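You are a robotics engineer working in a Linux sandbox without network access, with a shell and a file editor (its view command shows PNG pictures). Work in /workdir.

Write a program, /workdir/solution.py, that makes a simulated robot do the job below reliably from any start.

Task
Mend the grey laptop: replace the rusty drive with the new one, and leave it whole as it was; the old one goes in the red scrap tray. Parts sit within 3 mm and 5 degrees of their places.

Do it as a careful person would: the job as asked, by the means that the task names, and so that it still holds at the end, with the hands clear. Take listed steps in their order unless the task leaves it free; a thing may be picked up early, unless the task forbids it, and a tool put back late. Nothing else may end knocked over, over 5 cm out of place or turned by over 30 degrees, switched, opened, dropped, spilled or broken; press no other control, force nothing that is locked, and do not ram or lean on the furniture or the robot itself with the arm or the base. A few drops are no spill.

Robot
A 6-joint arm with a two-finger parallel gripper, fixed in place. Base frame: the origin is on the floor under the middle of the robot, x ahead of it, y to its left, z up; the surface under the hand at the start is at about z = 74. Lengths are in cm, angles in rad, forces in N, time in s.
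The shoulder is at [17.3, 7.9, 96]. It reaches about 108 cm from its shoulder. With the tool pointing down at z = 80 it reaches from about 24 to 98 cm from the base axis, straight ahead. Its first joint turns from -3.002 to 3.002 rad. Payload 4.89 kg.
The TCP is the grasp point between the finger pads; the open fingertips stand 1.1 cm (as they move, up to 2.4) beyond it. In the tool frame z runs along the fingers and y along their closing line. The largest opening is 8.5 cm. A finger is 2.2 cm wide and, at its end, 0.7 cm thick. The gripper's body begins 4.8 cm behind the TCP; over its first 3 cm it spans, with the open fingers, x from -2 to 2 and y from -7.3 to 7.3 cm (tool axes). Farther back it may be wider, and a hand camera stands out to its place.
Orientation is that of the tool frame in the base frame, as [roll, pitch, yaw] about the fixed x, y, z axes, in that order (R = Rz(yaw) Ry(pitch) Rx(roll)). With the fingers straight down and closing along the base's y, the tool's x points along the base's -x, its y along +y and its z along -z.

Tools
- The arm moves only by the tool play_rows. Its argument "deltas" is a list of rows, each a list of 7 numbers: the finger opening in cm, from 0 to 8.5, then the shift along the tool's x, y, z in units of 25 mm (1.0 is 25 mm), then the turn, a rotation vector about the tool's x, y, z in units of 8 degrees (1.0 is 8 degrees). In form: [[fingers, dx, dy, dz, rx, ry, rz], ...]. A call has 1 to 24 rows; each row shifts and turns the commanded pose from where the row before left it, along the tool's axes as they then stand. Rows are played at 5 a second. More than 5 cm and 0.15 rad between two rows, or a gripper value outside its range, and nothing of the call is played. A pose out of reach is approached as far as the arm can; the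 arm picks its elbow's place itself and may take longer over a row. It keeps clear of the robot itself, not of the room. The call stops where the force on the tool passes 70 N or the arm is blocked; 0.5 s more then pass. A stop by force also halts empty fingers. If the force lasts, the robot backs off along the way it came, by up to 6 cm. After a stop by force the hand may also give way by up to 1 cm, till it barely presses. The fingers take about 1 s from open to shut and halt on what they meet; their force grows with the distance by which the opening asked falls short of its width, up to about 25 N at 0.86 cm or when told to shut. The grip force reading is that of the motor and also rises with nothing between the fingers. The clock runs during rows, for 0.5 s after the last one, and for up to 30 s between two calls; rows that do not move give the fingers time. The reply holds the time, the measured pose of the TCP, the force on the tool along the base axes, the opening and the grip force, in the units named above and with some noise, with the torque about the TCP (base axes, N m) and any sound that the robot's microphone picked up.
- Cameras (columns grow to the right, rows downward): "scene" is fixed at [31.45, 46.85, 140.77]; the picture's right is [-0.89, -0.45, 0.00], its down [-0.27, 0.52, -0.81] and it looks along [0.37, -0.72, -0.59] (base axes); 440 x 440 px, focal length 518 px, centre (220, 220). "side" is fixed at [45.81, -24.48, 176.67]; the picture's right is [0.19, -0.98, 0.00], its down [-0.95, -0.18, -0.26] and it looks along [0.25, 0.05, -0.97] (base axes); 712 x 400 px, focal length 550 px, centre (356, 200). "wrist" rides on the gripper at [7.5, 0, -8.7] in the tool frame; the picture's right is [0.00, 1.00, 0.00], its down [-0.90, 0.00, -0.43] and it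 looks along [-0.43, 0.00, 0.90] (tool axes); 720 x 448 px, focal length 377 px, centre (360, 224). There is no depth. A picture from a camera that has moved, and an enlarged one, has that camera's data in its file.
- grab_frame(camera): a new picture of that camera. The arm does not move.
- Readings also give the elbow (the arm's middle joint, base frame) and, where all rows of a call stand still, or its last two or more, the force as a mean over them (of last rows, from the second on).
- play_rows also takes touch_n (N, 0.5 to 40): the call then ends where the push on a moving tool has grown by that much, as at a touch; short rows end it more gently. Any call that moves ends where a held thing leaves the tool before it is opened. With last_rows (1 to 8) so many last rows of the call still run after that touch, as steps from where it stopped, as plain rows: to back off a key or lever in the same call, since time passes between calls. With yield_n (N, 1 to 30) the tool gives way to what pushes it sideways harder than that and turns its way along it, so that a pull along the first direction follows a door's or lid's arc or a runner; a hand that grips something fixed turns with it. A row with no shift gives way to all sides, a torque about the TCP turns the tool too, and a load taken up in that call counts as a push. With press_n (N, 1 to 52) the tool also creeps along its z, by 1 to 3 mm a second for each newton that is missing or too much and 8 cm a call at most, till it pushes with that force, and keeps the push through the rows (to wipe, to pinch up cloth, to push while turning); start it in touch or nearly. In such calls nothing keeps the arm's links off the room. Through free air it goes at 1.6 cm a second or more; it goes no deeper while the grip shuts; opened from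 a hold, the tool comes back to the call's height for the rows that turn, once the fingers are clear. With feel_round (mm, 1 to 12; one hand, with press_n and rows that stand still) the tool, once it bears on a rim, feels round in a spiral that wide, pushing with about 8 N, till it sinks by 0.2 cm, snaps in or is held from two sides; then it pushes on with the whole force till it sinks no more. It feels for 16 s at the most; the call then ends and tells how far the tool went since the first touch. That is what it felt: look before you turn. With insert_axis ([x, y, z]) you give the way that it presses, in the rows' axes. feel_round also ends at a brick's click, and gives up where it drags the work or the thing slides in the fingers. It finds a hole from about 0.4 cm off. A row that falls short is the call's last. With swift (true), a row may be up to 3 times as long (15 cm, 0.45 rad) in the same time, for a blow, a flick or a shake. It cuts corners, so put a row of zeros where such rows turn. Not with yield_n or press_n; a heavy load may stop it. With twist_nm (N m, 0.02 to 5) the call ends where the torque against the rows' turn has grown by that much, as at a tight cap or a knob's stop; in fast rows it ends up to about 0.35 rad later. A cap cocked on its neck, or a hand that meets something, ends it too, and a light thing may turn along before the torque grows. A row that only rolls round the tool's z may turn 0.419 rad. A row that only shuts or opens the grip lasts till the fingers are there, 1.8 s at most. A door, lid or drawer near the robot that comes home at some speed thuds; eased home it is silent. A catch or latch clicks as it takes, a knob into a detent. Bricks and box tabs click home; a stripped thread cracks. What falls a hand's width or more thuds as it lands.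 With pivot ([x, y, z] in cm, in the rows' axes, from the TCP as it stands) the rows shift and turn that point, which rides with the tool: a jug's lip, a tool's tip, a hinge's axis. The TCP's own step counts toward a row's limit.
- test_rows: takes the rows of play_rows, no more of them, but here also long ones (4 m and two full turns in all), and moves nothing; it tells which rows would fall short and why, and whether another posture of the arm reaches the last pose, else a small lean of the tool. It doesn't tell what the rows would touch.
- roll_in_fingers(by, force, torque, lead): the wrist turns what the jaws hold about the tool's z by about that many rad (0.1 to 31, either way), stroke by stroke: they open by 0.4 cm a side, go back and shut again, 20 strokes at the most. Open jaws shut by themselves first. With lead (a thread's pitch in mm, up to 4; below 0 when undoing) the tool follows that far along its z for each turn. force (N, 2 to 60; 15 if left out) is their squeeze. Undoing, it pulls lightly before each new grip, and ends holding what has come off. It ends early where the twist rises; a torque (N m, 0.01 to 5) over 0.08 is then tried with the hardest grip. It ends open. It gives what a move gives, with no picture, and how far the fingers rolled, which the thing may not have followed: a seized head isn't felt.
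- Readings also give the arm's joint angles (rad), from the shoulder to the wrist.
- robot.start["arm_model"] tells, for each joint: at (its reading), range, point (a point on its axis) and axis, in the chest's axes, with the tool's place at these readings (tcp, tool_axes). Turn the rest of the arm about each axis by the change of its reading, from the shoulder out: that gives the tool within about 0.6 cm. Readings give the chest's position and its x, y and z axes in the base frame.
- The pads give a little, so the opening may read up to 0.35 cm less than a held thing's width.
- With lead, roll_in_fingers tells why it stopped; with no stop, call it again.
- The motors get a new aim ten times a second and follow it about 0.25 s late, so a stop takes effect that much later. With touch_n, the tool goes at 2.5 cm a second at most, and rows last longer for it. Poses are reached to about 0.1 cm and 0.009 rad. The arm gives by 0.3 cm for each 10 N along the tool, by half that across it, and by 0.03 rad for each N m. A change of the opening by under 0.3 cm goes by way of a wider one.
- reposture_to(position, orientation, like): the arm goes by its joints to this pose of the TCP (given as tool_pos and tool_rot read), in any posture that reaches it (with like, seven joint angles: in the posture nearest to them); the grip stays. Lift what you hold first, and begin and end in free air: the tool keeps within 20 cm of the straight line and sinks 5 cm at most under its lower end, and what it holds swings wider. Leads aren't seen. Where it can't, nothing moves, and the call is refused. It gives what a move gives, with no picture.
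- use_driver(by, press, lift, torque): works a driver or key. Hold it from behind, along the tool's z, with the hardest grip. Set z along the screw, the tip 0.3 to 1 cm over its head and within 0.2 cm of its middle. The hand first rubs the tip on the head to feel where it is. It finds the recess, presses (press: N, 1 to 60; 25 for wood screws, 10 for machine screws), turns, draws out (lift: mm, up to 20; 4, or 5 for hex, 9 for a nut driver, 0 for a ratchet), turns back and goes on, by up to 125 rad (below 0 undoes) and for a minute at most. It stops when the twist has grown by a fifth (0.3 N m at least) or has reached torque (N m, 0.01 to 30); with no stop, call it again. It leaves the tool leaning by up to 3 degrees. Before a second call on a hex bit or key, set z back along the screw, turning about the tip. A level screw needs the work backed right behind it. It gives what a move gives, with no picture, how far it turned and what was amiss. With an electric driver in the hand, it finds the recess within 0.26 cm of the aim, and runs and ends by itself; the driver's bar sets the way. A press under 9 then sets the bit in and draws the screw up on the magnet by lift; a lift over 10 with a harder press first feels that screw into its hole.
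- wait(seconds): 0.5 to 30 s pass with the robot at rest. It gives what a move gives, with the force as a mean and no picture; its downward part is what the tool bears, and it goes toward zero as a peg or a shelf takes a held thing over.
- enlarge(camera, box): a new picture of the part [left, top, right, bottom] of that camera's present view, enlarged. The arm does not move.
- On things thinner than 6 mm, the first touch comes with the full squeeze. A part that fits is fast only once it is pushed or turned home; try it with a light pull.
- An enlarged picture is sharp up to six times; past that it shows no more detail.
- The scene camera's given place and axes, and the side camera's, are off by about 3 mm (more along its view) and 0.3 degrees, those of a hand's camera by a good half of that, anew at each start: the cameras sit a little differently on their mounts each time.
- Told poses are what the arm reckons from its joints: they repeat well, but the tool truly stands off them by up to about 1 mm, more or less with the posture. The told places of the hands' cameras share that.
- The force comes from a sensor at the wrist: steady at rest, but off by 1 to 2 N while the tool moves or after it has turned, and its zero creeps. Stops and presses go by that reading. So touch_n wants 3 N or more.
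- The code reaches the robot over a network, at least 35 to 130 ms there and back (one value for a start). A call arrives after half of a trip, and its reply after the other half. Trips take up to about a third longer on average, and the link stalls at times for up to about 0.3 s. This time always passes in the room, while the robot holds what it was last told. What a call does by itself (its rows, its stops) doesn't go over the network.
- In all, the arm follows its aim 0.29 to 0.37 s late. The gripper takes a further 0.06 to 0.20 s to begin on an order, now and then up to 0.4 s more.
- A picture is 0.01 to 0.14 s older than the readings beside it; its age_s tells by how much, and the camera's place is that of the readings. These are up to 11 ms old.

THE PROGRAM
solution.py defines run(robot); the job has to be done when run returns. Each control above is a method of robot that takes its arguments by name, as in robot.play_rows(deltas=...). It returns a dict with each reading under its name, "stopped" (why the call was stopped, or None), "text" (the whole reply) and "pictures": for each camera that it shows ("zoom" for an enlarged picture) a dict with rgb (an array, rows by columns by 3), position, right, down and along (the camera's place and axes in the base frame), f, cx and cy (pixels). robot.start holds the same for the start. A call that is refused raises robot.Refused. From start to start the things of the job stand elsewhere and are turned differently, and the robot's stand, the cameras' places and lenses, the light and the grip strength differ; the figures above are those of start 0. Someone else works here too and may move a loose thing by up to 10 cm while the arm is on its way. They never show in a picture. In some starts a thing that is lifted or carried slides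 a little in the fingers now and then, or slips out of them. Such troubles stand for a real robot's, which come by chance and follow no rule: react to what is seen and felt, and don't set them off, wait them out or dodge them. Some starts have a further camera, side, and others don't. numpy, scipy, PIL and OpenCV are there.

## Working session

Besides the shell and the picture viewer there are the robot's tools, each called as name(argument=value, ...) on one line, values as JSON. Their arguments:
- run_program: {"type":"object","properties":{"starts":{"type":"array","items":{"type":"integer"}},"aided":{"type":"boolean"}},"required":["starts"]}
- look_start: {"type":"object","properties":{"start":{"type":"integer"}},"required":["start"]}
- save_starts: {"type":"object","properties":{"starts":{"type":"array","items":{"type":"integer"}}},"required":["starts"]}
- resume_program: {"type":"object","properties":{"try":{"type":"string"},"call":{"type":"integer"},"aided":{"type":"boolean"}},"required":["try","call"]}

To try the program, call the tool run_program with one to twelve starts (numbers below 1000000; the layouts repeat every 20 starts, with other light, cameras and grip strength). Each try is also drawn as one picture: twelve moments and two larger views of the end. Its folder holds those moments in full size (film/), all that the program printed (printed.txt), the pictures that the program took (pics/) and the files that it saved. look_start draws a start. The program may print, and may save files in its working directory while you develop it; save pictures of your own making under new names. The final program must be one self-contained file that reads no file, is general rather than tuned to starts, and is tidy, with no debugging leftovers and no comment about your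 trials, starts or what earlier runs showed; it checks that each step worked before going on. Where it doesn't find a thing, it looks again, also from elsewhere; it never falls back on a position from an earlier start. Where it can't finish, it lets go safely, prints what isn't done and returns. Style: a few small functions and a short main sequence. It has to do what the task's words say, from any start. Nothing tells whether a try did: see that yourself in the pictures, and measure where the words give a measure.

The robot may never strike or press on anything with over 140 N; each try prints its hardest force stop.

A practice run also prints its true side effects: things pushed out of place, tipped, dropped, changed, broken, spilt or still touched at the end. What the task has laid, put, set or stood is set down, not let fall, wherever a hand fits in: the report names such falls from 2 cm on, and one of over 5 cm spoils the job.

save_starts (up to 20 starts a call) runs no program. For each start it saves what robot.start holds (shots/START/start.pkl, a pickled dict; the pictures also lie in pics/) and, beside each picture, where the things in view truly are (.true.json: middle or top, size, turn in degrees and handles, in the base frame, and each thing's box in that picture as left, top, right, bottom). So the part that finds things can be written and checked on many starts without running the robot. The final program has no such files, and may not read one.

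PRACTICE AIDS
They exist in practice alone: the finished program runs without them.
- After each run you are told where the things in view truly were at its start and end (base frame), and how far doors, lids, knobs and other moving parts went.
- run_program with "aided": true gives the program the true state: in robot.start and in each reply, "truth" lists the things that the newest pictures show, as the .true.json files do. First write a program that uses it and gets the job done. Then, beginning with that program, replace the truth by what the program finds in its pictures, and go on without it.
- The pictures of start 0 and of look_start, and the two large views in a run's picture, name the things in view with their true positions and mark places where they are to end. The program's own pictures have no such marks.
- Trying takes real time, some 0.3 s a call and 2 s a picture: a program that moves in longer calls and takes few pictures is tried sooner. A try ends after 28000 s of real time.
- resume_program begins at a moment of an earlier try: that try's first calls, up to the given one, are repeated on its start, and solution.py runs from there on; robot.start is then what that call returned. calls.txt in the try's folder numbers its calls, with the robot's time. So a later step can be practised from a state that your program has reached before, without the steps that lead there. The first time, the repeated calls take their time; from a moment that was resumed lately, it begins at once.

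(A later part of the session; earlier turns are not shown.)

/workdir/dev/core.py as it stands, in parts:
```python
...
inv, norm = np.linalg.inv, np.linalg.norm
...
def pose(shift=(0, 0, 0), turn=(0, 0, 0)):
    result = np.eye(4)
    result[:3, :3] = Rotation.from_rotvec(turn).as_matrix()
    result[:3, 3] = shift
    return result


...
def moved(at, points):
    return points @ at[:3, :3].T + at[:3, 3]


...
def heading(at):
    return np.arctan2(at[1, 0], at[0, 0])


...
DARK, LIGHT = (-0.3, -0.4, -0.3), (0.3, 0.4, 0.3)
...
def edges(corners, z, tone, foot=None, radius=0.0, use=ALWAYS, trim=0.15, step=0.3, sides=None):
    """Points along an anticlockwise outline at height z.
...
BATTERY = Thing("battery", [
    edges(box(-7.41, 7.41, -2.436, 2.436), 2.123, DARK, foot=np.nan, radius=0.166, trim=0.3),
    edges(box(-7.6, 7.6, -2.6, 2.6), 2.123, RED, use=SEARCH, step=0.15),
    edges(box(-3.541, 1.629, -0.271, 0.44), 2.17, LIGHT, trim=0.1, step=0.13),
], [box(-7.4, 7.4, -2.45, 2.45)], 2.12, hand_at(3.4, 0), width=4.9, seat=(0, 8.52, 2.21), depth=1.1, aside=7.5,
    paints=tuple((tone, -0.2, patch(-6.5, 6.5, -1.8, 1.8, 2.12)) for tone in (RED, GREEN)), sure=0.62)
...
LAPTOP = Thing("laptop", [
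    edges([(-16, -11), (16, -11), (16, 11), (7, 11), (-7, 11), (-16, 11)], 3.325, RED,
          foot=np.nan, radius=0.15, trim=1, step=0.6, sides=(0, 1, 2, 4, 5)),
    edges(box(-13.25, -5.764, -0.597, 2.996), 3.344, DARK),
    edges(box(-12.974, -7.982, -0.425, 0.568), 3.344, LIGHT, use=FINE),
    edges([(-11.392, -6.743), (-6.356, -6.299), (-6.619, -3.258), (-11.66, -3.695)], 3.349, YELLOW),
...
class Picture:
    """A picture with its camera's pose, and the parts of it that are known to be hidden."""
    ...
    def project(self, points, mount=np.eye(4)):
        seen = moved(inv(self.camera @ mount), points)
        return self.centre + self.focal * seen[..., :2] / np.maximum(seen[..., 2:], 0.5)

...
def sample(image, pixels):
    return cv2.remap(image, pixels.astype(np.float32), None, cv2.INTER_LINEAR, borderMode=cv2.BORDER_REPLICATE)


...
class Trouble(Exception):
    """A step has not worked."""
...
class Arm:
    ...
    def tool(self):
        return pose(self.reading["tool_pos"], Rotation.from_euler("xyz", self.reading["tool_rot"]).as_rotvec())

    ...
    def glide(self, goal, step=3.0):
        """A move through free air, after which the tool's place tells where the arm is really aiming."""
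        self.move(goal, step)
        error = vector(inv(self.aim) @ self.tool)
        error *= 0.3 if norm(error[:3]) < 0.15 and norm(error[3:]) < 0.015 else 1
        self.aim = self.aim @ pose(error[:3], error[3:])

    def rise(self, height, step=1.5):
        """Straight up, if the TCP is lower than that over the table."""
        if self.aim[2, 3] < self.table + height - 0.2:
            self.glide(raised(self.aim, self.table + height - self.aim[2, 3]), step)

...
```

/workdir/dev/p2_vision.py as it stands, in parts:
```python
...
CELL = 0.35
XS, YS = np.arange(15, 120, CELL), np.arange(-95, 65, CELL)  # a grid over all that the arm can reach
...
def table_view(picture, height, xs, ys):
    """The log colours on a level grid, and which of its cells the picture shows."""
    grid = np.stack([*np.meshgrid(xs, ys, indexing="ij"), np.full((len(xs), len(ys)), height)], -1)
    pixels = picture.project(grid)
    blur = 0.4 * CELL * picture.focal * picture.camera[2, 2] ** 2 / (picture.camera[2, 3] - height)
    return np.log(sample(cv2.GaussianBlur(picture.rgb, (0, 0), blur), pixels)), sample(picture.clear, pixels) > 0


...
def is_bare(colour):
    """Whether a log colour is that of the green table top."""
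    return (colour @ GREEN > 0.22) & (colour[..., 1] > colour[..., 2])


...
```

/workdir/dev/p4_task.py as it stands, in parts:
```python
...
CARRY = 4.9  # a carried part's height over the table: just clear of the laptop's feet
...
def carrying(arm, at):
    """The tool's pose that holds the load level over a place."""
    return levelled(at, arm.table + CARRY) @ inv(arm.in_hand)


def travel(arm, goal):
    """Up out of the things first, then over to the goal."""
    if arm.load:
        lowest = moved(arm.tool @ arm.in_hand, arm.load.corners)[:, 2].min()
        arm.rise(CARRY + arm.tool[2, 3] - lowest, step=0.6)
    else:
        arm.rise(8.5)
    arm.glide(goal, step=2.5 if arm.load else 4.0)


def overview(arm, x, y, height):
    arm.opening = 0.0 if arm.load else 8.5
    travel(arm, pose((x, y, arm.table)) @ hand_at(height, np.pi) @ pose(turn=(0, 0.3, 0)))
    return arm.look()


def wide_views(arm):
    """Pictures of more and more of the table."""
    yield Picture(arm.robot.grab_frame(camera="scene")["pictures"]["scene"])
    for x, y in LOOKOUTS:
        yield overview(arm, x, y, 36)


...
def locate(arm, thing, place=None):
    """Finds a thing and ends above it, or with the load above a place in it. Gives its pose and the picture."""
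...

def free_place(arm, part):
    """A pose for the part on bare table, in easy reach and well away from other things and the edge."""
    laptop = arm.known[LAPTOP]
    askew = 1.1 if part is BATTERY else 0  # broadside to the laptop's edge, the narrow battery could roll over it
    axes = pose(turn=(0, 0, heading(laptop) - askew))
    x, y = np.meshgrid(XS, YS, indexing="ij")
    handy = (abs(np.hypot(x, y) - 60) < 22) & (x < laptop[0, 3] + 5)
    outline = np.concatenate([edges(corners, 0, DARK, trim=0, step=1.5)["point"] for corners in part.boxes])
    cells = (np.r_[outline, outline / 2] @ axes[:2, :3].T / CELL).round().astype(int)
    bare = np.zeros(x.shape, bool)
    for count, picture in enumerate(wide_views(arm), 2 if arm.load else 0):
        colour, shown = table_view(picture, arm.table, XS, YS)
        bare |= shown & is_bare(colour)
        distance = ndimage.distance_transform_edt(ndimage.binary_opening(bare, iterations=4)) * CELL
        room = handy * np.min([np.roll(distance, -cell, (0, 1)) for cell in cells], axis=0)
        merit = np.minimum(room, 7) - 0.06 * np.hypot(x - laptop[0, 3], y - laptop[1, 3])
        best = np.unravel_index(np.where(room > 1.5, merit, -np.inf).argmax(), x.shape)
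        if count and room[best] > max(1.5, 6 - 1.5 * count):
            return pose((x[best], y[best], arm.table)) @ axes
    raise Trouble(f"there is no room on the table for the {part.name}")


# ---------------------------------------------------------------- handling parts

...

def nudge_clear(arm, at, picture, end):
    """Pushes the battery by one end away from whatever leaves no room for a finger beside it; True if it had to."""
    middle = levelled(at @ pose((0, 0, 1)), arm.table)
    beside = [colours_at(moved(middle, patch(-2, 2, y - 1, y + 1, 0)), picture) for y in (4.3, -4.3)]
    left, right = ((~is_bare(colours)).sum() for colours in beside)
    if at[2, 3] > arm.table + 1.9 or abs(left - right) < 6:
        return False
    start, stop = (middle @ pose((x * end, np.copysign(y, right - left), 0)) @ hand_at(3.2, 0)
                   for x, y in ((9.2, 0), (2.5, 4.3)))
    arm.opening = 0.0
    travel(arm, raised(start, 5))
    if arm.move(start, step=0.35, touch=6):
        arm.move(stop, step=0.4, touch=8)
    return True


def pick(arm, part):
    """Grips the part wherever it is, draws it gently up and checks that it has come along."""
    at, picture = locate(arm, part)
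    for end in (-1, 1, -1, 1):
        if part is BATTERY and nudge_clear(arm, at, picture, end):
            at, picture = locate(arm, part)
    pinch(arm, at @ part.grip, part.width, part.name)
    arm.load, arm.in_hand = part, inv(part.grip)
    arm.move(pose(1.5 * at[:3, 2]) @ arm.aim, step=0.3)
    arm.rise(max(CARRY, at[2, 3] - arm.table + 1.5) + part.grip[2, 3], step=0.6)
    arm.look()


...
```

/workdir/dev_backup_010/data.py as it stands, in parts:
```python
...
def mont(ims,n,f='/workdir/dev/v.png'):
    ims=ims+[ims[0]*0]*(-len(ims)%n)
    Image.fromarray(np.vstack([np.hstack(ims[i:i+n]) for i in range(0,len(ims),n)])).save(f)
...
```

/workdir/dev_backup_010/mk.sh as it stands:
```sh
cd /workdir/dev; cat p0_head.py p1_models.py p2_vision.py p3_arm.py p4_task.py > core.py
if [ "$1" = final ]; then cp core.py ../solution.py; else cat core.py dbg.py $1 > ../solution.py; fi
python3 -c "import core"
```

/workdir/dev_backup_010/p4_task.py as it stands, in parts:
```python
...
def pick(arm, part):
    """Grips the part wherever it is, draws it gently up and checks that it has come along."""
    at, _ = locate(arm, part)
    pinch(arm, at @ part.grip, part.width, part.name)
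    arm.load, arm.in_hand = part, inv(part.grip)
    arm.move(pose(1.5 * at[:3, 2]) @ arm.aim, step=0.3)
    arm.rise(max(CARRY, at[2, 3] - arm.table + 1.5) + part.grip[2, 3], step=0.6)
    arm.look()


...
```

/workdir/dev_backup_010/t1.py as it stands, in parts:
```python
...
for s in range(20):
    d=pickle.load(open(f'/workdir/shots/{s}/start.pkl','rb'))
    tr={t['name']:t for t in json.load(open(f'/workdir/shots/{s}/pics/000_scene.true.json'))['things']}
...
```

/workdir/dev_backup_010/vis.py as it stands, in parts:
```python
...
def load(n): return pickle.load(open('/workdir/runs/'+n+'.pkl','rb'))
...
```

```bash
cd /workdir/dev; cat p1_models.py p2_vision.py; cat dbg.py; cat data.py; cat st.py; ls /workdir/runs/017_start0 /workdir/runs/017_start0/pics | head -60
```

```text
# ---------------------------------------------------------------- models of the things

# How the inside of an edge differs from its outside, as weights on log(red, green, blue).
DARK, LIGHT = (-0.3, -0.4, -0.3), (0.3, 0.4, 0.3)
RED, GREEN, BLUE, YELLOW = (1, -1, 0), (-1, 1, 0), (-1, 0, 1), (1, 0.5, -1)
SEARCH, ROUGH, ALWAYS, FINE = range(4)  # an edge serves the search, also rough fits, all of them, or fine fits only
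EDGE = [("point", float, 3), ("normal", float, 3), ("tone", float, 3),
        ("foot", float), ("radius", float), ("use", int)]


def box(x0, x1, y0, y1):
    return np.array([(x0, y0), (x1, y0), (x1, y1), (x0, y1)], float)


def edges(corners, z, tone, foot=None, radius=0.0, use=ALWAYS, trim=0.15, step=0.3, sides=None):
    """Points along an anticlockwise outline at height z.

    Where a wall faces the camera its edge shows at the height foot (nan: nowhere);
    radius is that of a rounded edge, and trim keeps the points away from the corners.
    """
    corners, rows = np.array(corners, float), []
    for i in sides or range(len(corners)):
        start, run = corners[i], corners[(i + 1) % len(corners)] - corners[i]
        length = norm(run) - 2 * trim
        out = np.array([run[1], -run[0], 0]) / norm(run)
        count = max(1, round(length / step))
        for along in trim + (np.arange(count) + 0.5) * length / count:
            point = np.r_[start + run * along / norm(run), z - radius] - radius * out
            rows.append((point, out, tone, z if foot is None else foot, radius, use))
    return np.array(rows, EDGE)


def hole(x, y, z):
    angles = np.arange(8) * np.pi / 4
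    return edges(np.c_[x + 0.26 * np.cos(angles), y + 0.26 * np.sin(angles)], z, DARK, trim=0)


def vent(x0, x1, y0, y1, z, count, width):
    """A row of slots, which looks like one dark patch from afar."""
    slots = [edges(box(x - width / 2, x + width / 2, y0, y1), z, DARK, use=FINE, trim=0, step=1.3)
             for x in np.linspace(x0, x1, count)]
    return np.concatenate(slots + [edges(box(x0 - width, x1 + width, y0, y1), z, DARK, use=ROUGH, step=0.4)])


def patch(x0, x1, y0, y1, z):
    return edges(box(x0, x1, y0, y1), z, DARK, trim=0)["point"]


def hand_at(height, turn):
    """The tool pointing down over a thing's origin."""
    return pose((0, 0, height), (0, 0, turn)) @ pose(turn=(np.pi, 0, 0))


@dataclass(eq=False)
class Thing:
    """A thing's frame has its origin on its underside, below the place where it is gripped."""
    name: str
    marks: list
    boxes: list  # its footprint
    top: float
    grip: np.ndarray  # the tool's pose when it holds the thing
    width: float = 0.0  # between the fingers
    seat: tuple = None  # its place in the laptop's frame
    depth: float = 0.0  # from the rim of its seat down to the seat
    aside: float = 0.0  # how far beside its seat it is held for the camera to see the laptop past it
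    paints: tuple = ()  # (tone, least amount of it, patch)
    sure: float = 0.45  # the score from which a fit is believed

    def __post_init__(self):
        model = np.concatenate(self.marks)
        self.outline = model[model["use"] != FINE]
        self.rough, self.fine = (model[np.isin(model["use"], (ALWAYS, use))] for use in (ROUGH, FINE))
        self.blocks = [np.array([(x, y, z) for x, y in corners for z in (0, self.top)]) for corners in self.boxes]
        self.corners = np.concatenate(self.blocks)[::2]


def drive(name, label_tone):
    body = box(-4.94, 4.94, -3.63, 3.63)
    return Thing(name, [
        edges(body, 0.8, (0.5, 0, 0.5), foot=np.nan, trim=0.4, step=0.5),
        edges(box(-0.476, 0.476, -1.877, 1.877), 1.725, DARK, foot=0.88, radius=0.03, step=0.2),
        edges(box(-5, -4.31, -1.984, 1.984), 0.76, BLUE, step=0.15, sides=(0, 1, 2)),
        edges(box(1.225, 4.58, 0.891, 2.671), 0.75, label_tone, step=0.2),
    ], [body], 0.8, hand_at(3.37, -np.pi / 2), width=1.0, seat=(8.8, -5.25, 1.2), depth=0.75,
        paints=((label_tone, 0.08, patch(1.5, 4.3, 1.15, 2.4, 0.75)), (BLUE, 0.2, patch(-4.7, -4.6, -1.7, 1.7, 0.75))))


NEW_DRIVE, OLD_DRIVE = drive("new drive", GREEN), drive("rusty drive", RED)
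BATTERY = Thing("battery", [
    edges(box(-7.41, 7.41, -2.436, 2.436), 2.123, DARK, foot=np.nan, radius=0.166, trim=0.3),
    edges(box(-7.6, 7.6, -2.6, 2.6), 2.123, RED, use=SEARCH, step=0.15),
    edges(box(-3.541, 1.629, -0.271, 0.44), 2.17, LIGHT, trim=0.1, step=0.13),
], [box(-7.4, 7.4, -2.45, 2.45)], 2.12, hand_at(3.4, 0), width=4.9, seat=(0, 8.52, 2.21), depth=1.1, aside=7.5,
    paints=tuple((tone, -0.2, patch(-6.5, 6.5, -1.8, 1.8, 2.12)) for tone in (RED, GREEN)), sure=0.62)
COVER = Thing("cover", [
    edges([(-8, -6), (11, -6), (11, 3.51), (0.51, 3.51), (0.51, 10.53), (-8, 10.53)], 0.245, RED,
          foot=np.nan, step=0.8),
    edges(box(-0.578, 0.578, -2.58, 2.58), 1.116, DARK, foot=0.38, radius=0.12, trim=0.25, step=0.15),
    vent(6.095, 9.698, -3.989, -1.515, 0.245, 11, 0.163),
    vent(-6.516, -1.113, 5.518, 7.991, 0.245, 16, 0.163),
], [box(-8, 11, -6, 3.5), box(-8, 0.5, -6, 10.5)], 0.24, hand_at(2.8, -np.pi / 2),
    width=1.2, seat=(4, -4, 3.08), depth=0.24,
    paints=tuple((tone, -0.22, patch(-6, 5, -5, 3, 0.24)) for tone in (RED, GREEN)))
LAPTOP = Thing("laptop", [
    edges([(-16, -11), (16, -11), (16, 11), (7, 11), (-7, 11), (-16, 11)], 3.325, RED,
          foot=np.nan, radius=0.15, trim=1, step=0.6, sides=(0, 1, 2, 4, 5)),
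    edges(box(-13.25, -5.764, -0.597, 2.996), 3.344, DARK),
    edges(box(-12.974, -7.982, -0.425, 0.568), 3.344, LIGHT, use=FINE),
    edges([(-11.392, -6.743), (-6.356, -6.299), (-6.619, -3.258), (-11.66, -3.695)], 3.349, YELLOW),
    *[hole(x, y, 3.325) for x, y in ((-15, -10), (-5.5, -10), (-5.5, 5), (6, 1), (-15, 10.2), (15, 10.2))],
    vent(9.105, 14.151, 1.222, 4.994, 3.325, 13, 0.178),
    vent(-14.41, -8.947, 6.219, 9.493, 3.325, 14, 0.178),
], [box(-16, 16, -11, 11)], 3.32, pose((0, -4, 0)) @ hand_at(14, -np.pi / 2))
TRAY = Thing("scrap tray", [
    edges(box(-8.53, 8.53, -6.54, 6.54), 2.22, RED, foot=0.1, radius=0.1, trim=1.2, step=0.4),
], [box(-8.5, 8.5, -6.5, 6.5)], 2.2, pose((0, 3, 0)) @ hand_at(9, -np.pi / 2),
    paints=((RED, 0.25, patch(-8.3, 8.3, -6.3, 6.3, 2.2)),))


# ---------------------------------------------------------------- vision

CELL = 0.35
XS, YS = np.arange(15, 120, CELL), np.arange(-95, 65, CELL)  # a grid over all that the arm can reach
# How far a fit may shift and turn from its guess, along the thing's own axes.
LOOSE = np.array([2, 2, 1, 0.1, 0.1, 0.2])
LEVEL = np.array([2, 2, 0.3, 0.001, 0.001, 0.2])
REACHES = (1.0, 0.6, 0.5, 0.15, 0.1, 0.07)  # how far the rounds of a fit seek each edge


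class Picture:
    """A picture with its camera's pose, and the parts of it that are known to be hidden."""

    def __init__(self, shot, mount=np.eye(4)):
        self.rgb = cv2.GaussianBlur(np.asarray(shot["rgb"], np.float32), (0, 0), 0.7) + 12
        self.focal, self.centre = shot["f"], np.array([shot["cx"], shot["cy"]]) - 0.5
        axes = Rotation.from_matrix(np.c_[shot["right"], shot["down"], shot["along"]])
        self.camera = pose(shot["position"], axes.as_rotvec()) @ mount
        self.clear = np.zeros(self.rgb.shape[:2], np.uint8)
        self.clear[4:-4, 4:-4] = 1

    def project(self, points, mount=np.eye(4)):
        seen = moved(inv(self.camera @ mount), points)
        return self.centre + self.focal * seen[..., :2] / np.maximum(seen[..., 2:], 0.5)

    def hide(self, points):
        hull = cv2.convexHull(self.project(points).round().astype(np.int32))
        cv2.fillConvexPoly(self.clear, hull, 0)
        cv2.polylines(self.clear, [hull], True, 0, 9)


def sample(image, pixels):
    return cv2.remap(image, pixels.astype(np.float32), None, cv2.INTER_LINEAR, borderMode=cv2.BORDER_REPLICATE)


def contour(model, at, picture):
    """The model's edges that the picture can show, and their points as seen from its camera."""
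    points, normal = model["point"].copy(), model["normal"]
    ray = moved(inv(at), picture.camera[:3, 3]) - points
    facing = (ray * normal).sum(1)
    across = ray[:, 2:] * normal - facing[:, None] * [0, 0, 1]
    across /= norm(across, axis=1, keepdims=True)
    wall = facing > model["radius"]
    points[wall, 2], across[wall] = model["foot"][wall], normal[wall]
    points += model["radius"][:, None] * across
    shown = np.isfinite(points[:, 2])
    shown &= sample(picture.clear, picture.project(moved(at, np.nan_to_num(points)))[None])[0] > 0
    return shown, points


def match(model, at, picture, reach, blur=0.1):
    """Seeks each edge within reach pixels: its point, its normal and place in the picture, whether found and shown."""
    shown, points = contour(model, at, picture)
    points = np.nan_to_num(points)
    pixels = picture.project(moved(at, points))
    along = picture.project(moved(at, points + 0.01 * np.cross(model["normal"], [0, 0, 1]))) - pixels
    normal = along[:, ::-1] * [1, -1] / (norm(along, axis=1, keepdims=True) + 1e-9)
    steps = np.arange(-round(2 * reach) - 2, round(2 * reach) + 3) / 2
    colour = sample(picture.rgb, pixels[:, None] + steps[:, None] * normal[:, None])
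    colour = ndimage.gaussian_filter1d(colour, 2 * blur, axis=1, mode="nearest")
    tone = (np.log(colour) * model["tone"][:, None]).sum(2)
    slope = tone[:, :-2] - tone[:, 2:]
    strength = slope * colour[:, 1:-1].mean(2)
    before, here, after = strength[:, :-2], strength[:, 1:-1], strength[:, 2:]
    peaks = (here >= before) & (here > after) & (slope[:, 1:-1] > 0.035 / max(1, blur / 1.5))
    best = np.arange(len(points)), (peaks * here / (1 + (steps[2:-2] / reach) ** 2)).argmax(1)
    bend = np.maximum(2 * here[best] - before[best] - after[best], 1e-6)
    offset = steps[2:-2][best[1]] + np.clip(0.25 * (after[best] - before[best]) / bend, -0.5, 0.5)
    return points, normal, pixels + offset[:, None] * normal, shown & peaks[best], shown


def solve(errors, x, spread, scale):
    """Robust least squares on errors(x) in pixels, with x expected within spread of zero."""
    for _ in range(5):
        error = errors(x)
        slopes = np.array([errors(x + step) - error for step in 1e-5 * np.eye(len(x))]) / 1e-5
        weighted = slopes / (scale ** 2 + error ** 2) / 10
        x = x - np.linalg.solve(weighted @ slopes.T + np.diag(spread ** -2.0), weighted @ error + x / spread ** 2)
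    return x


def misses(matched, at, picture, mount=np.eye(4)):
    points, normal, pixels, found, _ = matched
    return ((picture.project(moved(at, points[found]), mount) - pixels[found]) * normal[found]).sum(1)


def fit(thing, guess, picture, spread=LOOSE, reaches=REACHES):
    """The thing's pose near the guess, and the share of its visible edges that are found there."""
    x, at = np.zeros(6), guess
    scale = picture.focal / norm(picture.camera[:3, 3] - guess[:3, 3])
    for reach in reaches:
        rough, pixels = reach > 0.3, max(1.5, reach * scale)
        model = thing.rough if rough or scale < 10 else thing.fine
        matched = match(model, at, picture, pixels, 0.15 * scale if rough else 0.1)
        x = solve(lambda x: misses(matched, guess @ pose(x[:3], x[3:]), picture), x, spread, pixels / 5)
        at = guess @ pose(x[:3], x[3:])
    *_, found, shown = match(model, at, picture, 1.0)
    lengthwise = abs(model["normal"][:, 1]) > 0.7
    return at, min((found & kind).sum() / ((shown & kind).sum() + 3) for kind in (lengthwise, ~lengthwise))


def table_view(picture, height, xs, ys):
    """The log colours on a level grid, and which of its cells the picture shows."""
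    grid = np.stack([*np.meshgrid(xs, ys, indexing="ij"), np.full((len(xs), len(ys)), height)], -1)
    pixels = picture.project(grid)
    blur = 0.4 * CELL * picture.focal * picture.camera[2, 2] ** 2 / (picture.camera[2, 3] - height)
    return np.log(sample(cv2.GaussianBlur(picture.rgb, (0, 0), blur), pixels)), sample(picture.clear, pixels) > 0


def candidates(thing, picture, level, count=4):
    """The level poses at which the thing's edges agree best with the picture."""
    _, shown = table_view(picture, level + thing.top, XS, YS)
    xs, ys = XS[shown.any(1)], YS[shown.any(0)]
    if min(len(xs), len(ys)) < 10:
        return []
    colour, shown = table_view(picture, level + thing.top, xs, ys)
    shown = ndimage.binary_erosion(shown, iterations=2)
    model = thing.outline
    tones, kind = np.unique(model["tone"], axis=0, return_inverse=True)
    size = [fft.next_fast_len(n + round(abs(thing.corners).max() / CELL)) for n in shown.shape]
    planes = np.moveaxis(colour @ tones.T, 2, 0)
    slope = sum(unit * ndimage.gaussian_filter(planes, (0, 0.9, 0.9), order)
                for unit, order in ((-1, (0, 1, 0)), (-1j, (0, 0, 1))))
    spectra = fft.fft2((shown * slope / (abs(slope) + 0.08)).astype(np.complex64), size)
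    turns, scores = np.radians(np.arange(-180, 0 if thing is TRAY else 180, 3)), []
    for turn in turns:
        cells = (model["point"] @ [1, 1j, 0] * np.exp(1j * turn) / CELL).round()
        stencil = np.zeros_like(spectra)
        np.add.at(stencil, (kind.ravel(), cells.real.astype(int) % size[0], cells.imag.astype(int) % size[1]),
                  model["normal"] @ [1, 1j, 0] * np.exp(1j * turn))
        scores.append(fft.ifft2((spectra * fft.fft2(stencil).conj()).sum(0)).real[:len(xs), :len(ys)])
    scores, best = np.array(scores), []
    for _ in range(count):
        k, i, j = np.unravel_index(scores.argmax(), scores.shape)
        best.append(pose((xs[i], ys[j], level), (0, 0, turns[k])))
        scores[np.arange(k - 6, k + 7) % len(turns), max(i - 5, 0):i + 6, max(j - 5, 0):j + 6] = 0
    return best


def colours_at(points, picture):
    """The log colours at those of the points that the picture shows."""
    pixels = picture.project(points)[None]
    return np.log(sample(picture.rgb, pixels))[sample(picture.clear, pixels) > 0]


def is_bare(colour):
    """Whether a log colour is that of the green table top."""
    return (colour @ GREEN > 0.22) & (colour[..., 1] > colour[..., 2])


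def coloured_right(thing, at, picture):
    for tone, least, points in thing.paints:
        colours = colours_at(moved(at, points), picture)
        if len(colours) < 4 or np.median(colours @ tone) < least:
            return False
    return True


def recognise(thing, picture, table, guess=None):
    """The thing's best pose anywhere in the picture, and its score. A part may lie on or lean against something."""
    levels, slants, highest = ((0, 1.6, 3.3), (0, 0.25, 0.55), 8) if thing.seat else ((0,), (0,), 2)
    starts = [] if guess is None else [guess]
    starts += [at for level in levels for at in candidates(thing, picture, table + level)]
    best, best_score = None, 0
    for slant in slants:
        for start, turn in product(starts, {(slant, 0, 0), (-slant, 0, 0), (0, slant, 0), (0, -slant, 0)}):
            at, score = fit(thing, start @ pose(turn=turn), picture)
            if score > best_score and -2 < at[2, 3] - table < highest and coloured_right(thing, at, picture):
                best, best_score = at, score
        if best_score > thing.sure + 0.2:
            break
    return best, best_score


def tip_length(gap):
    """How far the fingertips stand beyond the TCP at an opening."""
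    return np.sqrt(5.715 ** 2 - (gap / 2 - 0.55) ** 2) - 3.29


def finger_shapes(gap):
    """Convex shapes in the tool frame that hold the fingers and their links."""
    y, z = gap / 2, tip_length(gap)
    pad = [(1.15, y, z), (1.15, y + 0.75, z), (0.8, y + 1.5, z - 0.5), (1.15, y, z - 3.9), (1.15, y + 1.3, z - 3.9)]
    link = [(1.35, y + 0.2, z - 4.2), (1.35, y + 1.2, z - 4), (2, y + 2.2, z - 5.5), (2, y + 4.6, z - 8), (2, y, z - 8)]
    return [np.array([(front * a, side * b, c) for a, b, c in shape for front in (-1, 1)])
            for shape in (pad, link) for side in (-1, 1)]


def held_pose(part, tool, in_hand, picture):
    """Where a gripped part is; the pads leave it free to slide and turn in their own plane only."""
    axes = abs(part.grip[:3, :3])
    spread = np.r_[axes @ [0.5, 0.2, 0.5], axes @ [0.02, 0.2, 0.006]]
    fits = [(tool @ in_hand, 0.3)] + [fit(part, tool @ in_hand, picture, spread, REACHES[i:]) for i in (0, 3)]
    if max(score for _, score in fits) < 0.65:
        for x, turn in product((-1, 0, 1), (-0.3, -0.12, 0, 0.12, 0.3)):
            slid = pose((x, 0, 2.5), (0, turn, 0)) @ pose((0, 0, -2.3))
            fits.append(fit(part, tool @ slid @ inv(part.grip), picture, spread))
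    return max(fits, key=lambda result: result[1])[0]




# ---- development logging
import pickle as _pk, time as _time
_log = open('log.txt', 'w')
def _P(*a): print(*a, file=_log, flush=True)
def _f(T): return ' '.join('%5.1f' % v for v in vector(T) * [10, 10, 10, 1e3, 1e3, 1e3])
def _g(T): return '%s h%.1f t%.1f' % (T[:3, 3].round(2), np.degrees(heading(T)), np.degrees(tilt(T)))
_A = []
def _wrap(name, before=None, after=None):
    fn = globals()[name]
    def w(*a, **k):
        if before: before(*a, **k)
        r = fn(*a, **k)
        if after: after(r, *a, **k)
        return r
    w.__name__ = name
    globals()[name] = w
class _R:
    def __init__(s, r): s.r = r; s.start = r.start; s.Refused = r.Refused; s.n = 0; s.prev = {}
    def __getattr__(s, k):
        def c(**kw):
            r = getattr(s.r, k)(**kw); s.n += 1
            if k == 'play_rows' and (r['stopped'] or r.get('heard') or 'reach' in r['text'] or norm(r['force']) > 8):
                _P('   #%d t%.0f' % (s.n, r['time']), r['tool_pos'], 'F', r['force'], 'gap', r['finger_gap'], str(r['stopped'])[:45], r.get('heard') or '', 'REACH' if 'reach' in r['text'] else '')
            if k == 'grab_frame':
                a = _A[0]; sh = dict(r['pictures'][kw['camera']])
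                sh['jpg'] = cv2.imencode('.jpg', np.asarray(sh.pop('rgb'), np.uint8)[..., ::-1], [1, 97, cv2.IMWRITE_JPEG_SAMPLING_FACTOR, cv2.IMWRITE_JPEG_SAMPLING_FACTOR_444])[1]
                _S[s.n] = dict(sh, cam=kw['camera'], tool=a.tool, gap=a.reading['finger_gap'], mount=a.mount, load=a.load and a.load.name, in_hand=a.in_hand, table=a.table, truth=r.get('truth'))
            return r
        return c
_S = {}
_init = Arm.__init__
def _i(s, robot): _init(s, _R(robot)); _A.append(s)
Arm.__init__ = _i
def _n(): return '#%d t%.0f' % (_A[0].robot.n, _A[0].reading['time'])
_wrap('recognise', after=lambda r, th, *a: _P('  ', _n(), 'see', th.name, '%.2f' % r[1], _g(r[0]) if r[0] is not None else None))
_wrap('held_pose', after=lambda r, p, tool, ih, pic: _P('  ', _n(), 'held', p.name, _f(p.grip @ inv(tool) @ r), '%.2f' % fit(p, r, pic, np.ones(6) * 1e-4, (0.07,))[1]))
_wrap('calibrate', after=lambda r, a: _P('mount', _f(a.mount), 'laptop', _g(a.known[LAPTOP])))
_wrap('free_place', after=lambda r, *a: _P('   free', _g(r)))
_wrap('align', before=lambda a, g: _A.append(a.robot.n), after=lambda r, a, g: _P('  ', _n(), 'aligned in', a.robot.n - _A[-1], _f(inv(reachable(g) @ a.in_hand) @ a.tool @ a.in_hand)))
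_wrap('push_home', after=lambda r, a, h: _P('  ', _n(), 'PUSH', a.load.name, r, _f(inv(h) @ a.tool @ a.in_hand)))
for _k in ('take_off', 'scrap', 'install', 'pick'):
    _wrap(_k, before=lambda a, p, _k=_k: _P(_n(), _k, p.name))
for _k in ('free_hand', 'draw_nearer'):
    _wrap(_k, before=lambda a, _k=_k: _P(_n(), _k))
_wrap('nudge_clear', after=lambda r, a, *b: r and _P('  ', _n(), 'DRAGGED'))
_print = print
def print(*a, **k):
    _print(*a, **k)
    if 'file' not in k: _print('!!', _n(), *a, file=_log, flush=True)
_run = run
def run(robot):
    try: _run(robot)
    finally: _pk.dump(_S, open('shots.pkl', 'wb'))
from core import *
import pickle,re
from PIL import Image
def loadpic(n,gap,mount=np.eye(4)):
    d=pickle.load(open('/workdir/runs/'+n+'.pkl','rb'))
    P=Picture(d,mount); P.name=n
    P.tool=pose(d['tool_pos'],Rotation.from_euler('xyz',d['tool_rot']).as_rotvec())
    for s in finger_shapes(gap): P.hide(moved(P.tool,s))
    P.truth={t['name']:t for t in d['truth']}
    return P
def shade(P):
    im=np.clip(P.rgb-12,0,255); im=255*(im/255)**0.7
    e=cv2.morphologyEx(P.clear,cv2.MORPH_GRADIENT,np.ones((2,2)))>0
    im[e]=(255,128,0); return im.astype(np.uint8)
def mont(ims,n,f='/workdir/dev/v.png'):
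    ims=ims+[ims[0]*0]*(-len(ims)%n)
    Image.fromarray(np.vstack([np.hstack(ims[i:i+n]) for i in range(0,len(ims),n)])).save(f)
THINGS={t.name:t for t in (NEW_DRIVE,OLD_DRIVE,BATTERY,COVER,LAPTOP,TRAY)}
_C={}
def shots(run):
    if run not in _C: _C[run]=pickle.load(open(f'/workdir/runs/{run}/shots.pkl','rb'))
    return _C[run]
def shot(run,n):
    d=dict(shots(run)[n]); d['rgb']=cv2.imdecode(d['jpg'],1)[...,::-1]
    P=Picture(d,d['mount'] if d['cam']=='wrist' else np.eye(4)); P.d=d; P.tool=d['tool']; P.name=f'{run}#{n}'
    if d['cam']=='wrist':
        for s in finger_shapes(d['gap']): P.hide(moved(P.tool,s))
    return P
def draw(P,items,text='',scale=1,crop=None):
    im=shade(P); o=np.zeros(2)
    if crop: im=im[crop[1]:crop[3],crop[0]:crop[2]]; o=np.array(crop[:2])
    im=np.ascontiguousarray(cv2.resize(im,None,fx=scale,fy=scale,interpolation=cv2.INTER_CUBIC))
    for th,at in items:
        m=th.fine
        pts,nrm,px,found,shown=match(m,at,P,1.0)
        for p,f in zip(P.project(moved(at,pts))[shown],found[shown]):
            cv2.circle(im,tuple(((p-o+0.5)*scale-0.5).round().astype(int).tolist()),1,(0,255,0) if f else (255,0,255),-1)
    cv2.putText(im,P.name+' '+text,(5,15),0,0.5,(255,255,0),1)
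    if not crop and scale==1: im=np.pad(im,((0,448-im.shape[0]),(0,720-im.shape[1]),(0,0)))
    return im
import sys,re,glob,collections
for d in sorted(sum([glob.glob('/workdir/runs/'+a+'*') for a in sys.argv[1:]],[])):
    L=open(d+'/log.txt').read().splitlines()
    push=' '.join(m[1][0]+('+' if m[2]=='True' else '-(%s)'%m[3]) for l in L for m in [re.search(r'PUSH (.*) (True|False) +\S+ +\S+ +(\S+)',l)] if m)
    sc=collections.defaultdict(list)
    for l in L:
        m=re.search(r'see (\D+) (\d\.\d\d)',l)
        if m: sc[m[1][:3]].append(float(m[2]))
        m=re.search(r'held (\D+?) .* (\d\.\d\d)$',l)
        if m: sc['h'+m[1][:3]].append(float(m[2]))
    snd=''.join(w[0] for l in L for w in re.findall(r'\b(pop|snap|thud|click|crack)\b',l) if not l.startswith('!!'))
    print(d.split('/')[-1],snd,'|',push,'|',' '.join('%s%d'%(k,100*min(v)) for k,v in sorted(sc.items())),'| tr',sum(l.startswith('!!') for l in L)-1,'REACH'*any('REACH' in l for l in L))
/workdir/runs/017_start0:
calls.txt
film
film.png
log.txt
pics
printed.txt
shots.pkl
solution.py

/workdir/runs/017_start0/pics:
000_scene.json
000_scene.png
000_side.json
000_side.png
000_wrist.json
000_wrist.png
001_scene.json
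001_scene.png
003_wrist.json
003_wrist.png
006_wrist.json
006_wrist.png
008_wrist.json
008_wrist.png
011_wrist.json
011_wrist.png
012_scene.json
012_scene.png
014_wrist.json
014_wrist.png
017_wrist.json
017_wrist.png
025_wrist.json
025_wrist.png
030_wrist.json
030_wrist.png
032_wrist.json
032_wrist.png
035_wrist.json
035_wrist.png
043_wrist.json
043_wrist.png
048_wrist.json
048_wrist.png
050_wrist.json
050_wrist.png
053_wrist.json
053_wrist.png
055_wrist.json
055_wrist.png
062_wrist.json
062_wrist.png
068_wrist.json
068_wrist.png
071_wrist.json
071_wrist.png
073_wrist.json
073_wrist.png
082_wrist.json
```

```bash
cd /workdir/runs; for s in 0 4 13 14 19; do echo "=== $s"; cat 017_start$s/printed.txt | cut -c1-200; done
```

```text
=== 0
dropped [-18.8 -11.6]
dropped [-17.4  -9.2]
dropped [-17.  -10.2]
Trying again, as the fingers met something on the way to the battery.
Trying again, as the fingers met something on the way to the battery.
FAILED the fingers met something on the way to the battery
=== 4
dropped [-15.1  -9. ]
dropped [-16.1  -8.2]
dropped [-18.8 -12. ]
dropped [-16.1  -8.2]
dropped [-18.8 -12. ]
dropped [-19.4 -11.5]
Trying again, as the fingers met something on the way to the battery.
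=== 13
dropped [-20.5 -11.9]
dropped [-20.1  -9. ]
Trying again, as the battery is not to be seen.
Trying again, as the battery is not to be seen.
FAILED the battery is not to be seen
=== 14
dropped [20.7  2.4]
dropped [15.8  2.5]
dropped [16.3  4.4]
dropped [18.   1.8]
dropped [18.5  3.4]
Trying again, as the fingers met something on the way to the battery.
Trying again, as the fingers met something on the way to the battery.
FAILED the fingers met something on the way to the battery
=== 19
dropped [-13.9 -11.5]
Trying again, as the battery slipped out of the fingers.
( the battery slipped out of the fingers )
dropped [-12.1  -9.8]
Trying again, as the battery is not to be seen.
Trying again, as the battery is not to be seen.
FAILED the battery is not to be seen
```

View /workdir/runs/017_start0/film.png

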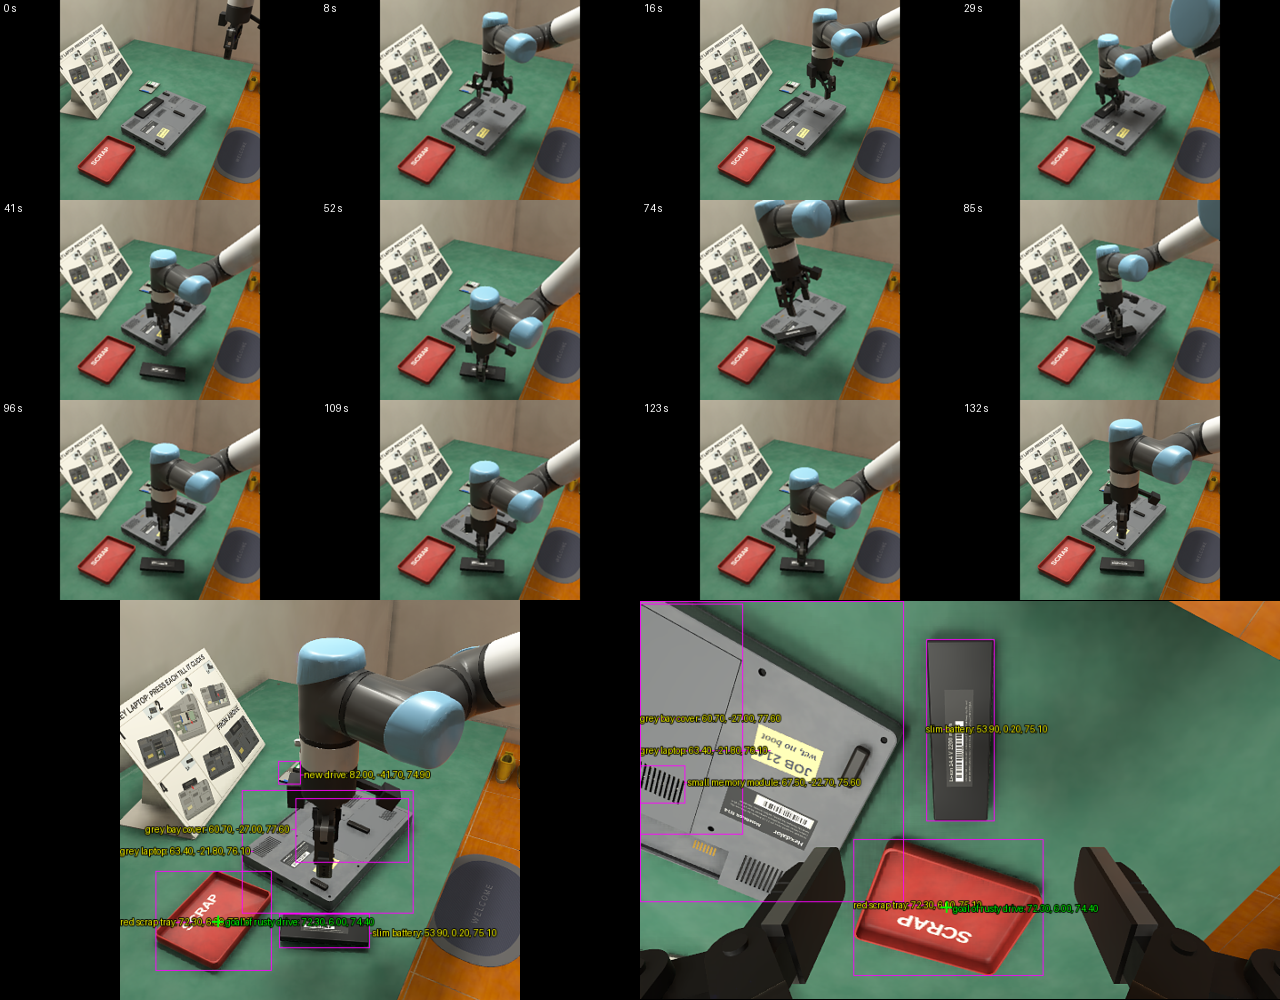

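```bash
cd /workdir/dev; ls ../shots | head -30; ls ../shots/0 ../shots/0/pics; cat ../shots/0/pics/*scene.true.json | head -120
```

```text
0
1
10
11
12
13
14
15
16
17
18
19
2
3
4
5
6
7
8
9
../shots/0:
pics
start.pkl

../shots/0/pics:
000_scene.json
000_scene.png
000_scene.true.json
000_side.json
000_side.png
000_side.true.json
000_wrist.json
000_wrist.png
000_wrist.true.json
{"time_s": 0.0, "things": [{"name": "grey laptop", "centre": [63.4, -21.8, 76.1], "size": [32.0, 22.2, 4.2], "yaw": -99.0, "tilt": 0, "foot_top_z": [74.0, 78.2], "box": [134, 199, 322, 344]}, {"name": "new drive", "centre": [82.0, -41.7, 74.9], "size": [10.0, 7.2, 1.8], "yaw": -90.0, "tilt": 0, "foot_top_z": [74.0, 75.7], "box": [174, 177, 221, 207]}, {"name": "grey bay cover", "centre": [60.8, -27.0, 77.6], "size": [19.0, 16.5, 1.1], "yaw": -99.0, "tilt": 0, "foot_top_z": [77.1, 78.2], "box": [195, 218, 317, 288]}, {"name": "slim battery", "centre": [71.7, -23.1, 77.3], "size": [14.8, 4.9, 2.1], "yaw": -99.0, "tilt": 0, "foot_top_z": [76.2, 78.3], "box": [163, 213, 229, 262]}, {"name": "rusty drive", "centre": [56.8, -29.7, 76.1], "size": [10.0, 7.2, 1.8], "yaw": -99.0, "tilt": 0, "foot_top_z": [75.2, 77.0]}, {"name": "scrap", "top": [72.3, 6.0, 74.4], "size": [16.4, 12.4], "yaw": -90.0}, {"name": "small memory module", "centre": [64.2, -22.2, 75.6], "size": [6.8, 3.0, 0.3], "yaw": -99.0, "tilt": 0, "foot_top_z": [75.4, 75.7]}, {"name": "small memory module", "centre": [67.6, -22.7, 75.6], "size": [6.8, 3.0, 0.3], "yaw": -99.0, "tilt": 0, "foot_top_z": [75.4, 75.7]}]}
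```

```bash
cd /workdir/dev; cat > t8.py <<'EOF'
from data import *
import json,glob
ims=[]
for s in range(20):
    st=pickle.load(open(f'/workdir/shots/{s}/start.pkl','rb'))
    P=Picture(st['pictures']['scene'])
    T={}
    for f in glob.glob(f'/workdir/shots/{s}/pics/*.true.json'):
        for t in json.load(open(f))['things']: T[t['name']]=t
    l=T['grey laptop']; L=pose((*l['centre'][:2],74),(0,0,np.radians(l['yaw'])))
    xs=np.arange(-48,48,0.3); ys=np.arange(30,-45,-0.3)
    g=np.stack([*np.meshgrid(xs,ys),np.zeros((len(ys),len(xs)))],-1)
    w=moved(L,g); px=P.project(w)
    im=(sample(P.rgb,px)-12)*(sample(P.clear,px)[...,None]>0)
    im=(255*(np.clip(im,0,255)/255)**0.7).astype(np.uint8)
    r=np.hypot(w[...,0],w[...,1]); im[(abs(r-38)<0.2)|(abs(r-88)<0.2)]=(255,255,0)
    cv2.rectangle(im,(int(32/0.3),int(19/0.3)),(int(64/0.3),int(41/0.3)),(0,255,255),1)
    cv2.putText(im,f"{s} yaw {l['yaw']} at {l['centre'][:2]}",(5,15),0,0.45,(255,255,0),1)
    ims.append(im)
mont(ims,5)
EOF
python3 t8.py
```

```text
(no output)
```

View /workdir/dev/v.png

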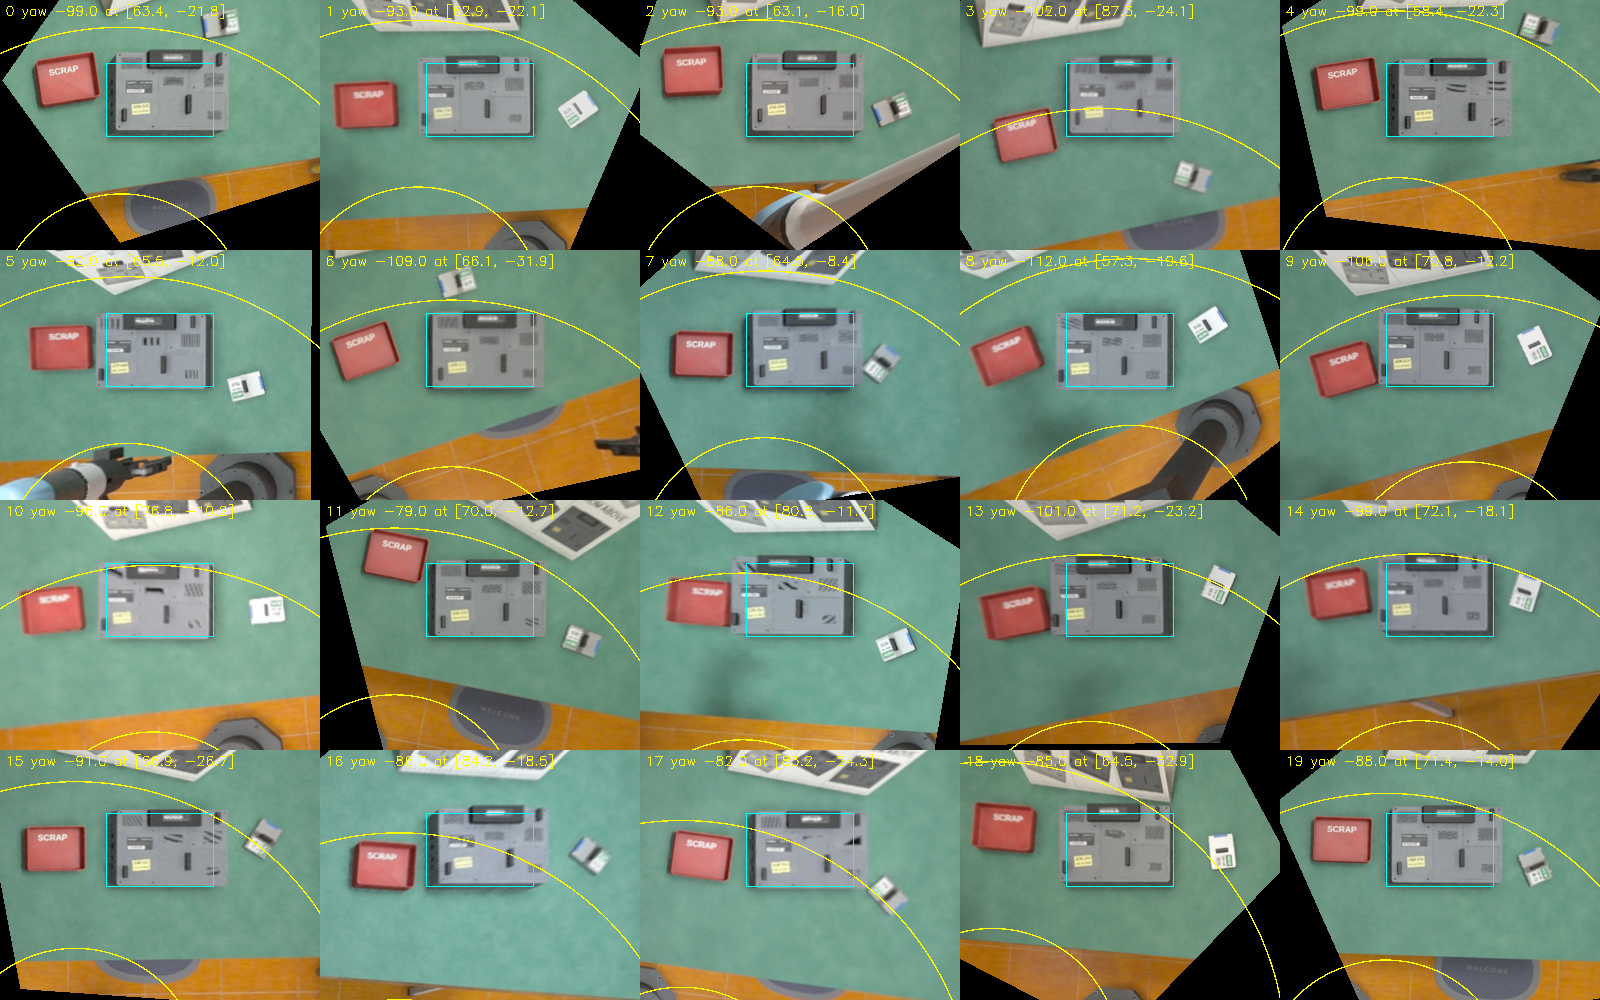

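```bash
cd /workdir/dev; cat ed.py; cp p4_task.py old/p4_task_017.py; cp p2_vision.py old/p2_vision_017.py
cat > e17.py <<'EOF'
s=open('p4_task.py').read()
def between(s,a,b,new):
    i=s.index(a); j=s.index(b,i); return s[:i]+new+s[j:]
def sub(s,a,b):
    assert s.count(a)==1,(a,s.count(a)); return s.replace(a,b)
s=between(s,'def nudge_clear','def pick','')
s=sub(s,'''    at, picture = locate(arm, part)
    for end in (-1, 1, -1, 1):
        if part is BATTERY and nudge_clear(arm, at, picture, end):
            at, picture = locate(arm, part)
''','''    at, _ = locate(arm, part)
''')
s=between(s,'def travel','def overview','''def end_first(laptop, at):
    """Poses over a place beside the laptop and over the laptop, between which a part moves along its own length."""
    outer = (inv(laptop) @ at)[:3, 3]
    inner = np.clip(outer, (-8, -4, 0), (0, 3, 0))
    x, y, _ = outer - inner
    turn = (np.arctan2(y, x) - 0.3) % -np.pi + 0.3
    return [laptop @ pose(point, (0, 0, turn)) for point in (outer, inner)]


def gap_to(laptop, at):
    return (abs((inv(laptop) @ at)[:2, 3]) - LAPTOP.boxes[0][2]).max()


def travel(arm, goal):
    """Up out of the things, then over to the goal. The battery passes the laptop's edge end first, lest it roll."""
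    if not arm.load:
        arm.rise(8.5)
        return arm.glide(goal, step=4.0)
    lowest = moved(arm.tool @ arm.in_hand, arm.load.corners)[:, 2].min()
    arm.rise(CARRY + arm.tool[2, 3] - lowest, step=0.6)
    if arm.load is BATTERY and norm(goal[:2, 3] - arm.aim[:2, 3]) > 12:
        laptop = arm.known[LAPTOP]
        way_in, way_out = (end_first(laptop, at) if gap_to(laptop, at) > 0 else [] for at in (arm.aim, goal))
        for at in way_in + way_out[::-1]:
            arm.glide(carrying(arm, at), step=2.5)
    arm.glide(goal, step=2.5)


''')
s=between(s,'def free_place','# ---------------------------------------------------------------- handling','''def places_round(laptop, part):
    """Poses for a part on the table in easy reach, each with how awkward the way there is."""
    for x, y in product(range(-54, 55), range(-54, 20)):
        at = laptop @ pose((x, y, 0))
        if 38 < norm(at[:2, 3]) < 82 and at[0, 3] < laptop[0, 3] + 5:
            at = end_first(laptop, at)[0] if part is BATTERY else at
            slant = np.sin(2 * (heading(at) - heading(laptop)))
            yield at, (0.3 if part is BATTERY else 0.06) * gap_to(laptop, at) + 7 * slant ** 2


def free_place(arm, part):
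    """A pose for the part on bare table, well away from other things and the edge."""
    places, awkward = zip(*places_round(arm.known[LAPTOP], part))
    outline = np.concatenate([edges(corners, 0, DARK, trim=0, step=1.5)["point"] for corners in part.boxes])
    cells = np.array([moved(at, np.r_[outline, outline / 2])[:, 1::-1] - (YS[0], XS[0]) for at in places]) / CELL
    bare = np.zeros((len(XS), len(YS)), bool)
    for count, picture in enumerate(wide_views(arm), 2 if arm.load else 0):
        colour, shown = table_view(picture, arm.table, XS, YS)
        bare |= shown & is_bare(colour)
        distance = ndimage.distance_transform_edt(ndimage.binary_opening(bare, iterations=4)) * CELL
        room = sample(distance, cells).min(1)
        best = np.where(room > 1.5, np.minimum(room, 7) - awkward, -np.inf).argmax()
        if count and room[best] > max(1.5, 6 - 1.5 * count):
            return places[best]
    raise Trouble(f"there is no room on the table for the {part.name}")


''')
open('p4_task.py','w').write(s)
EOF
python3 e17.py; bash mk.sh; grep -n "free\|scene" /workdir/runs/014_start100/log.txt | head; head -30 /workdir/runs/014_start100/calls.txt | cut -c1-100
```

```text
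def sub(f,a,b):
    s=open(f).read(); assert s.count(a)==1,(f,a,s.count(a)); open(f,'w').write(s.replace(a,b))
def between(f,a,b,new):
    s=open(f).read(); i=s.index(a); j=s.index(b,i) if b else len(s); open(f,'w').write(s[:i]+new+s[j:])
7:   free [52.45  3.   73.95] h-162.1 t0.0
15:   free [ 53.15 -51.6   73.95] h-99.1 t0.0
1 0.1 s grab_frame
2 5.3 s play_rows
3 5.4 s grab_frame
4 8.8 s play_rows
5 8.8 s grab_frame
6 12.8 s play_rows
7 12.8 s grab_frame
8 16.8 s play_rows
9 16.9 s grab_frame
10 17.1 s grab_frame
11 20.5 s play_rows
12 20.6 s grab_frame
13 24.5 s play_rows
14 24.6 s grab_frame
15 26.5 s play_rows
16 30.0 s play_rows
17 32.1 s play_rows
18 34.2 s play_rows
19 35.9 s play_rows
20 36.0 s grab_frame
21 39.8 s play_rows
22 39.8 s grab_frame
23 43.0 s play_rows
24 45.2 s play_rows
25 46.5 s play_rows
26 48.5 s play_rows
27 48.5 s grab_frame
28 50.1 s play_rows
29 52.7 s play_rows
30 52.7 s grab_frame
```

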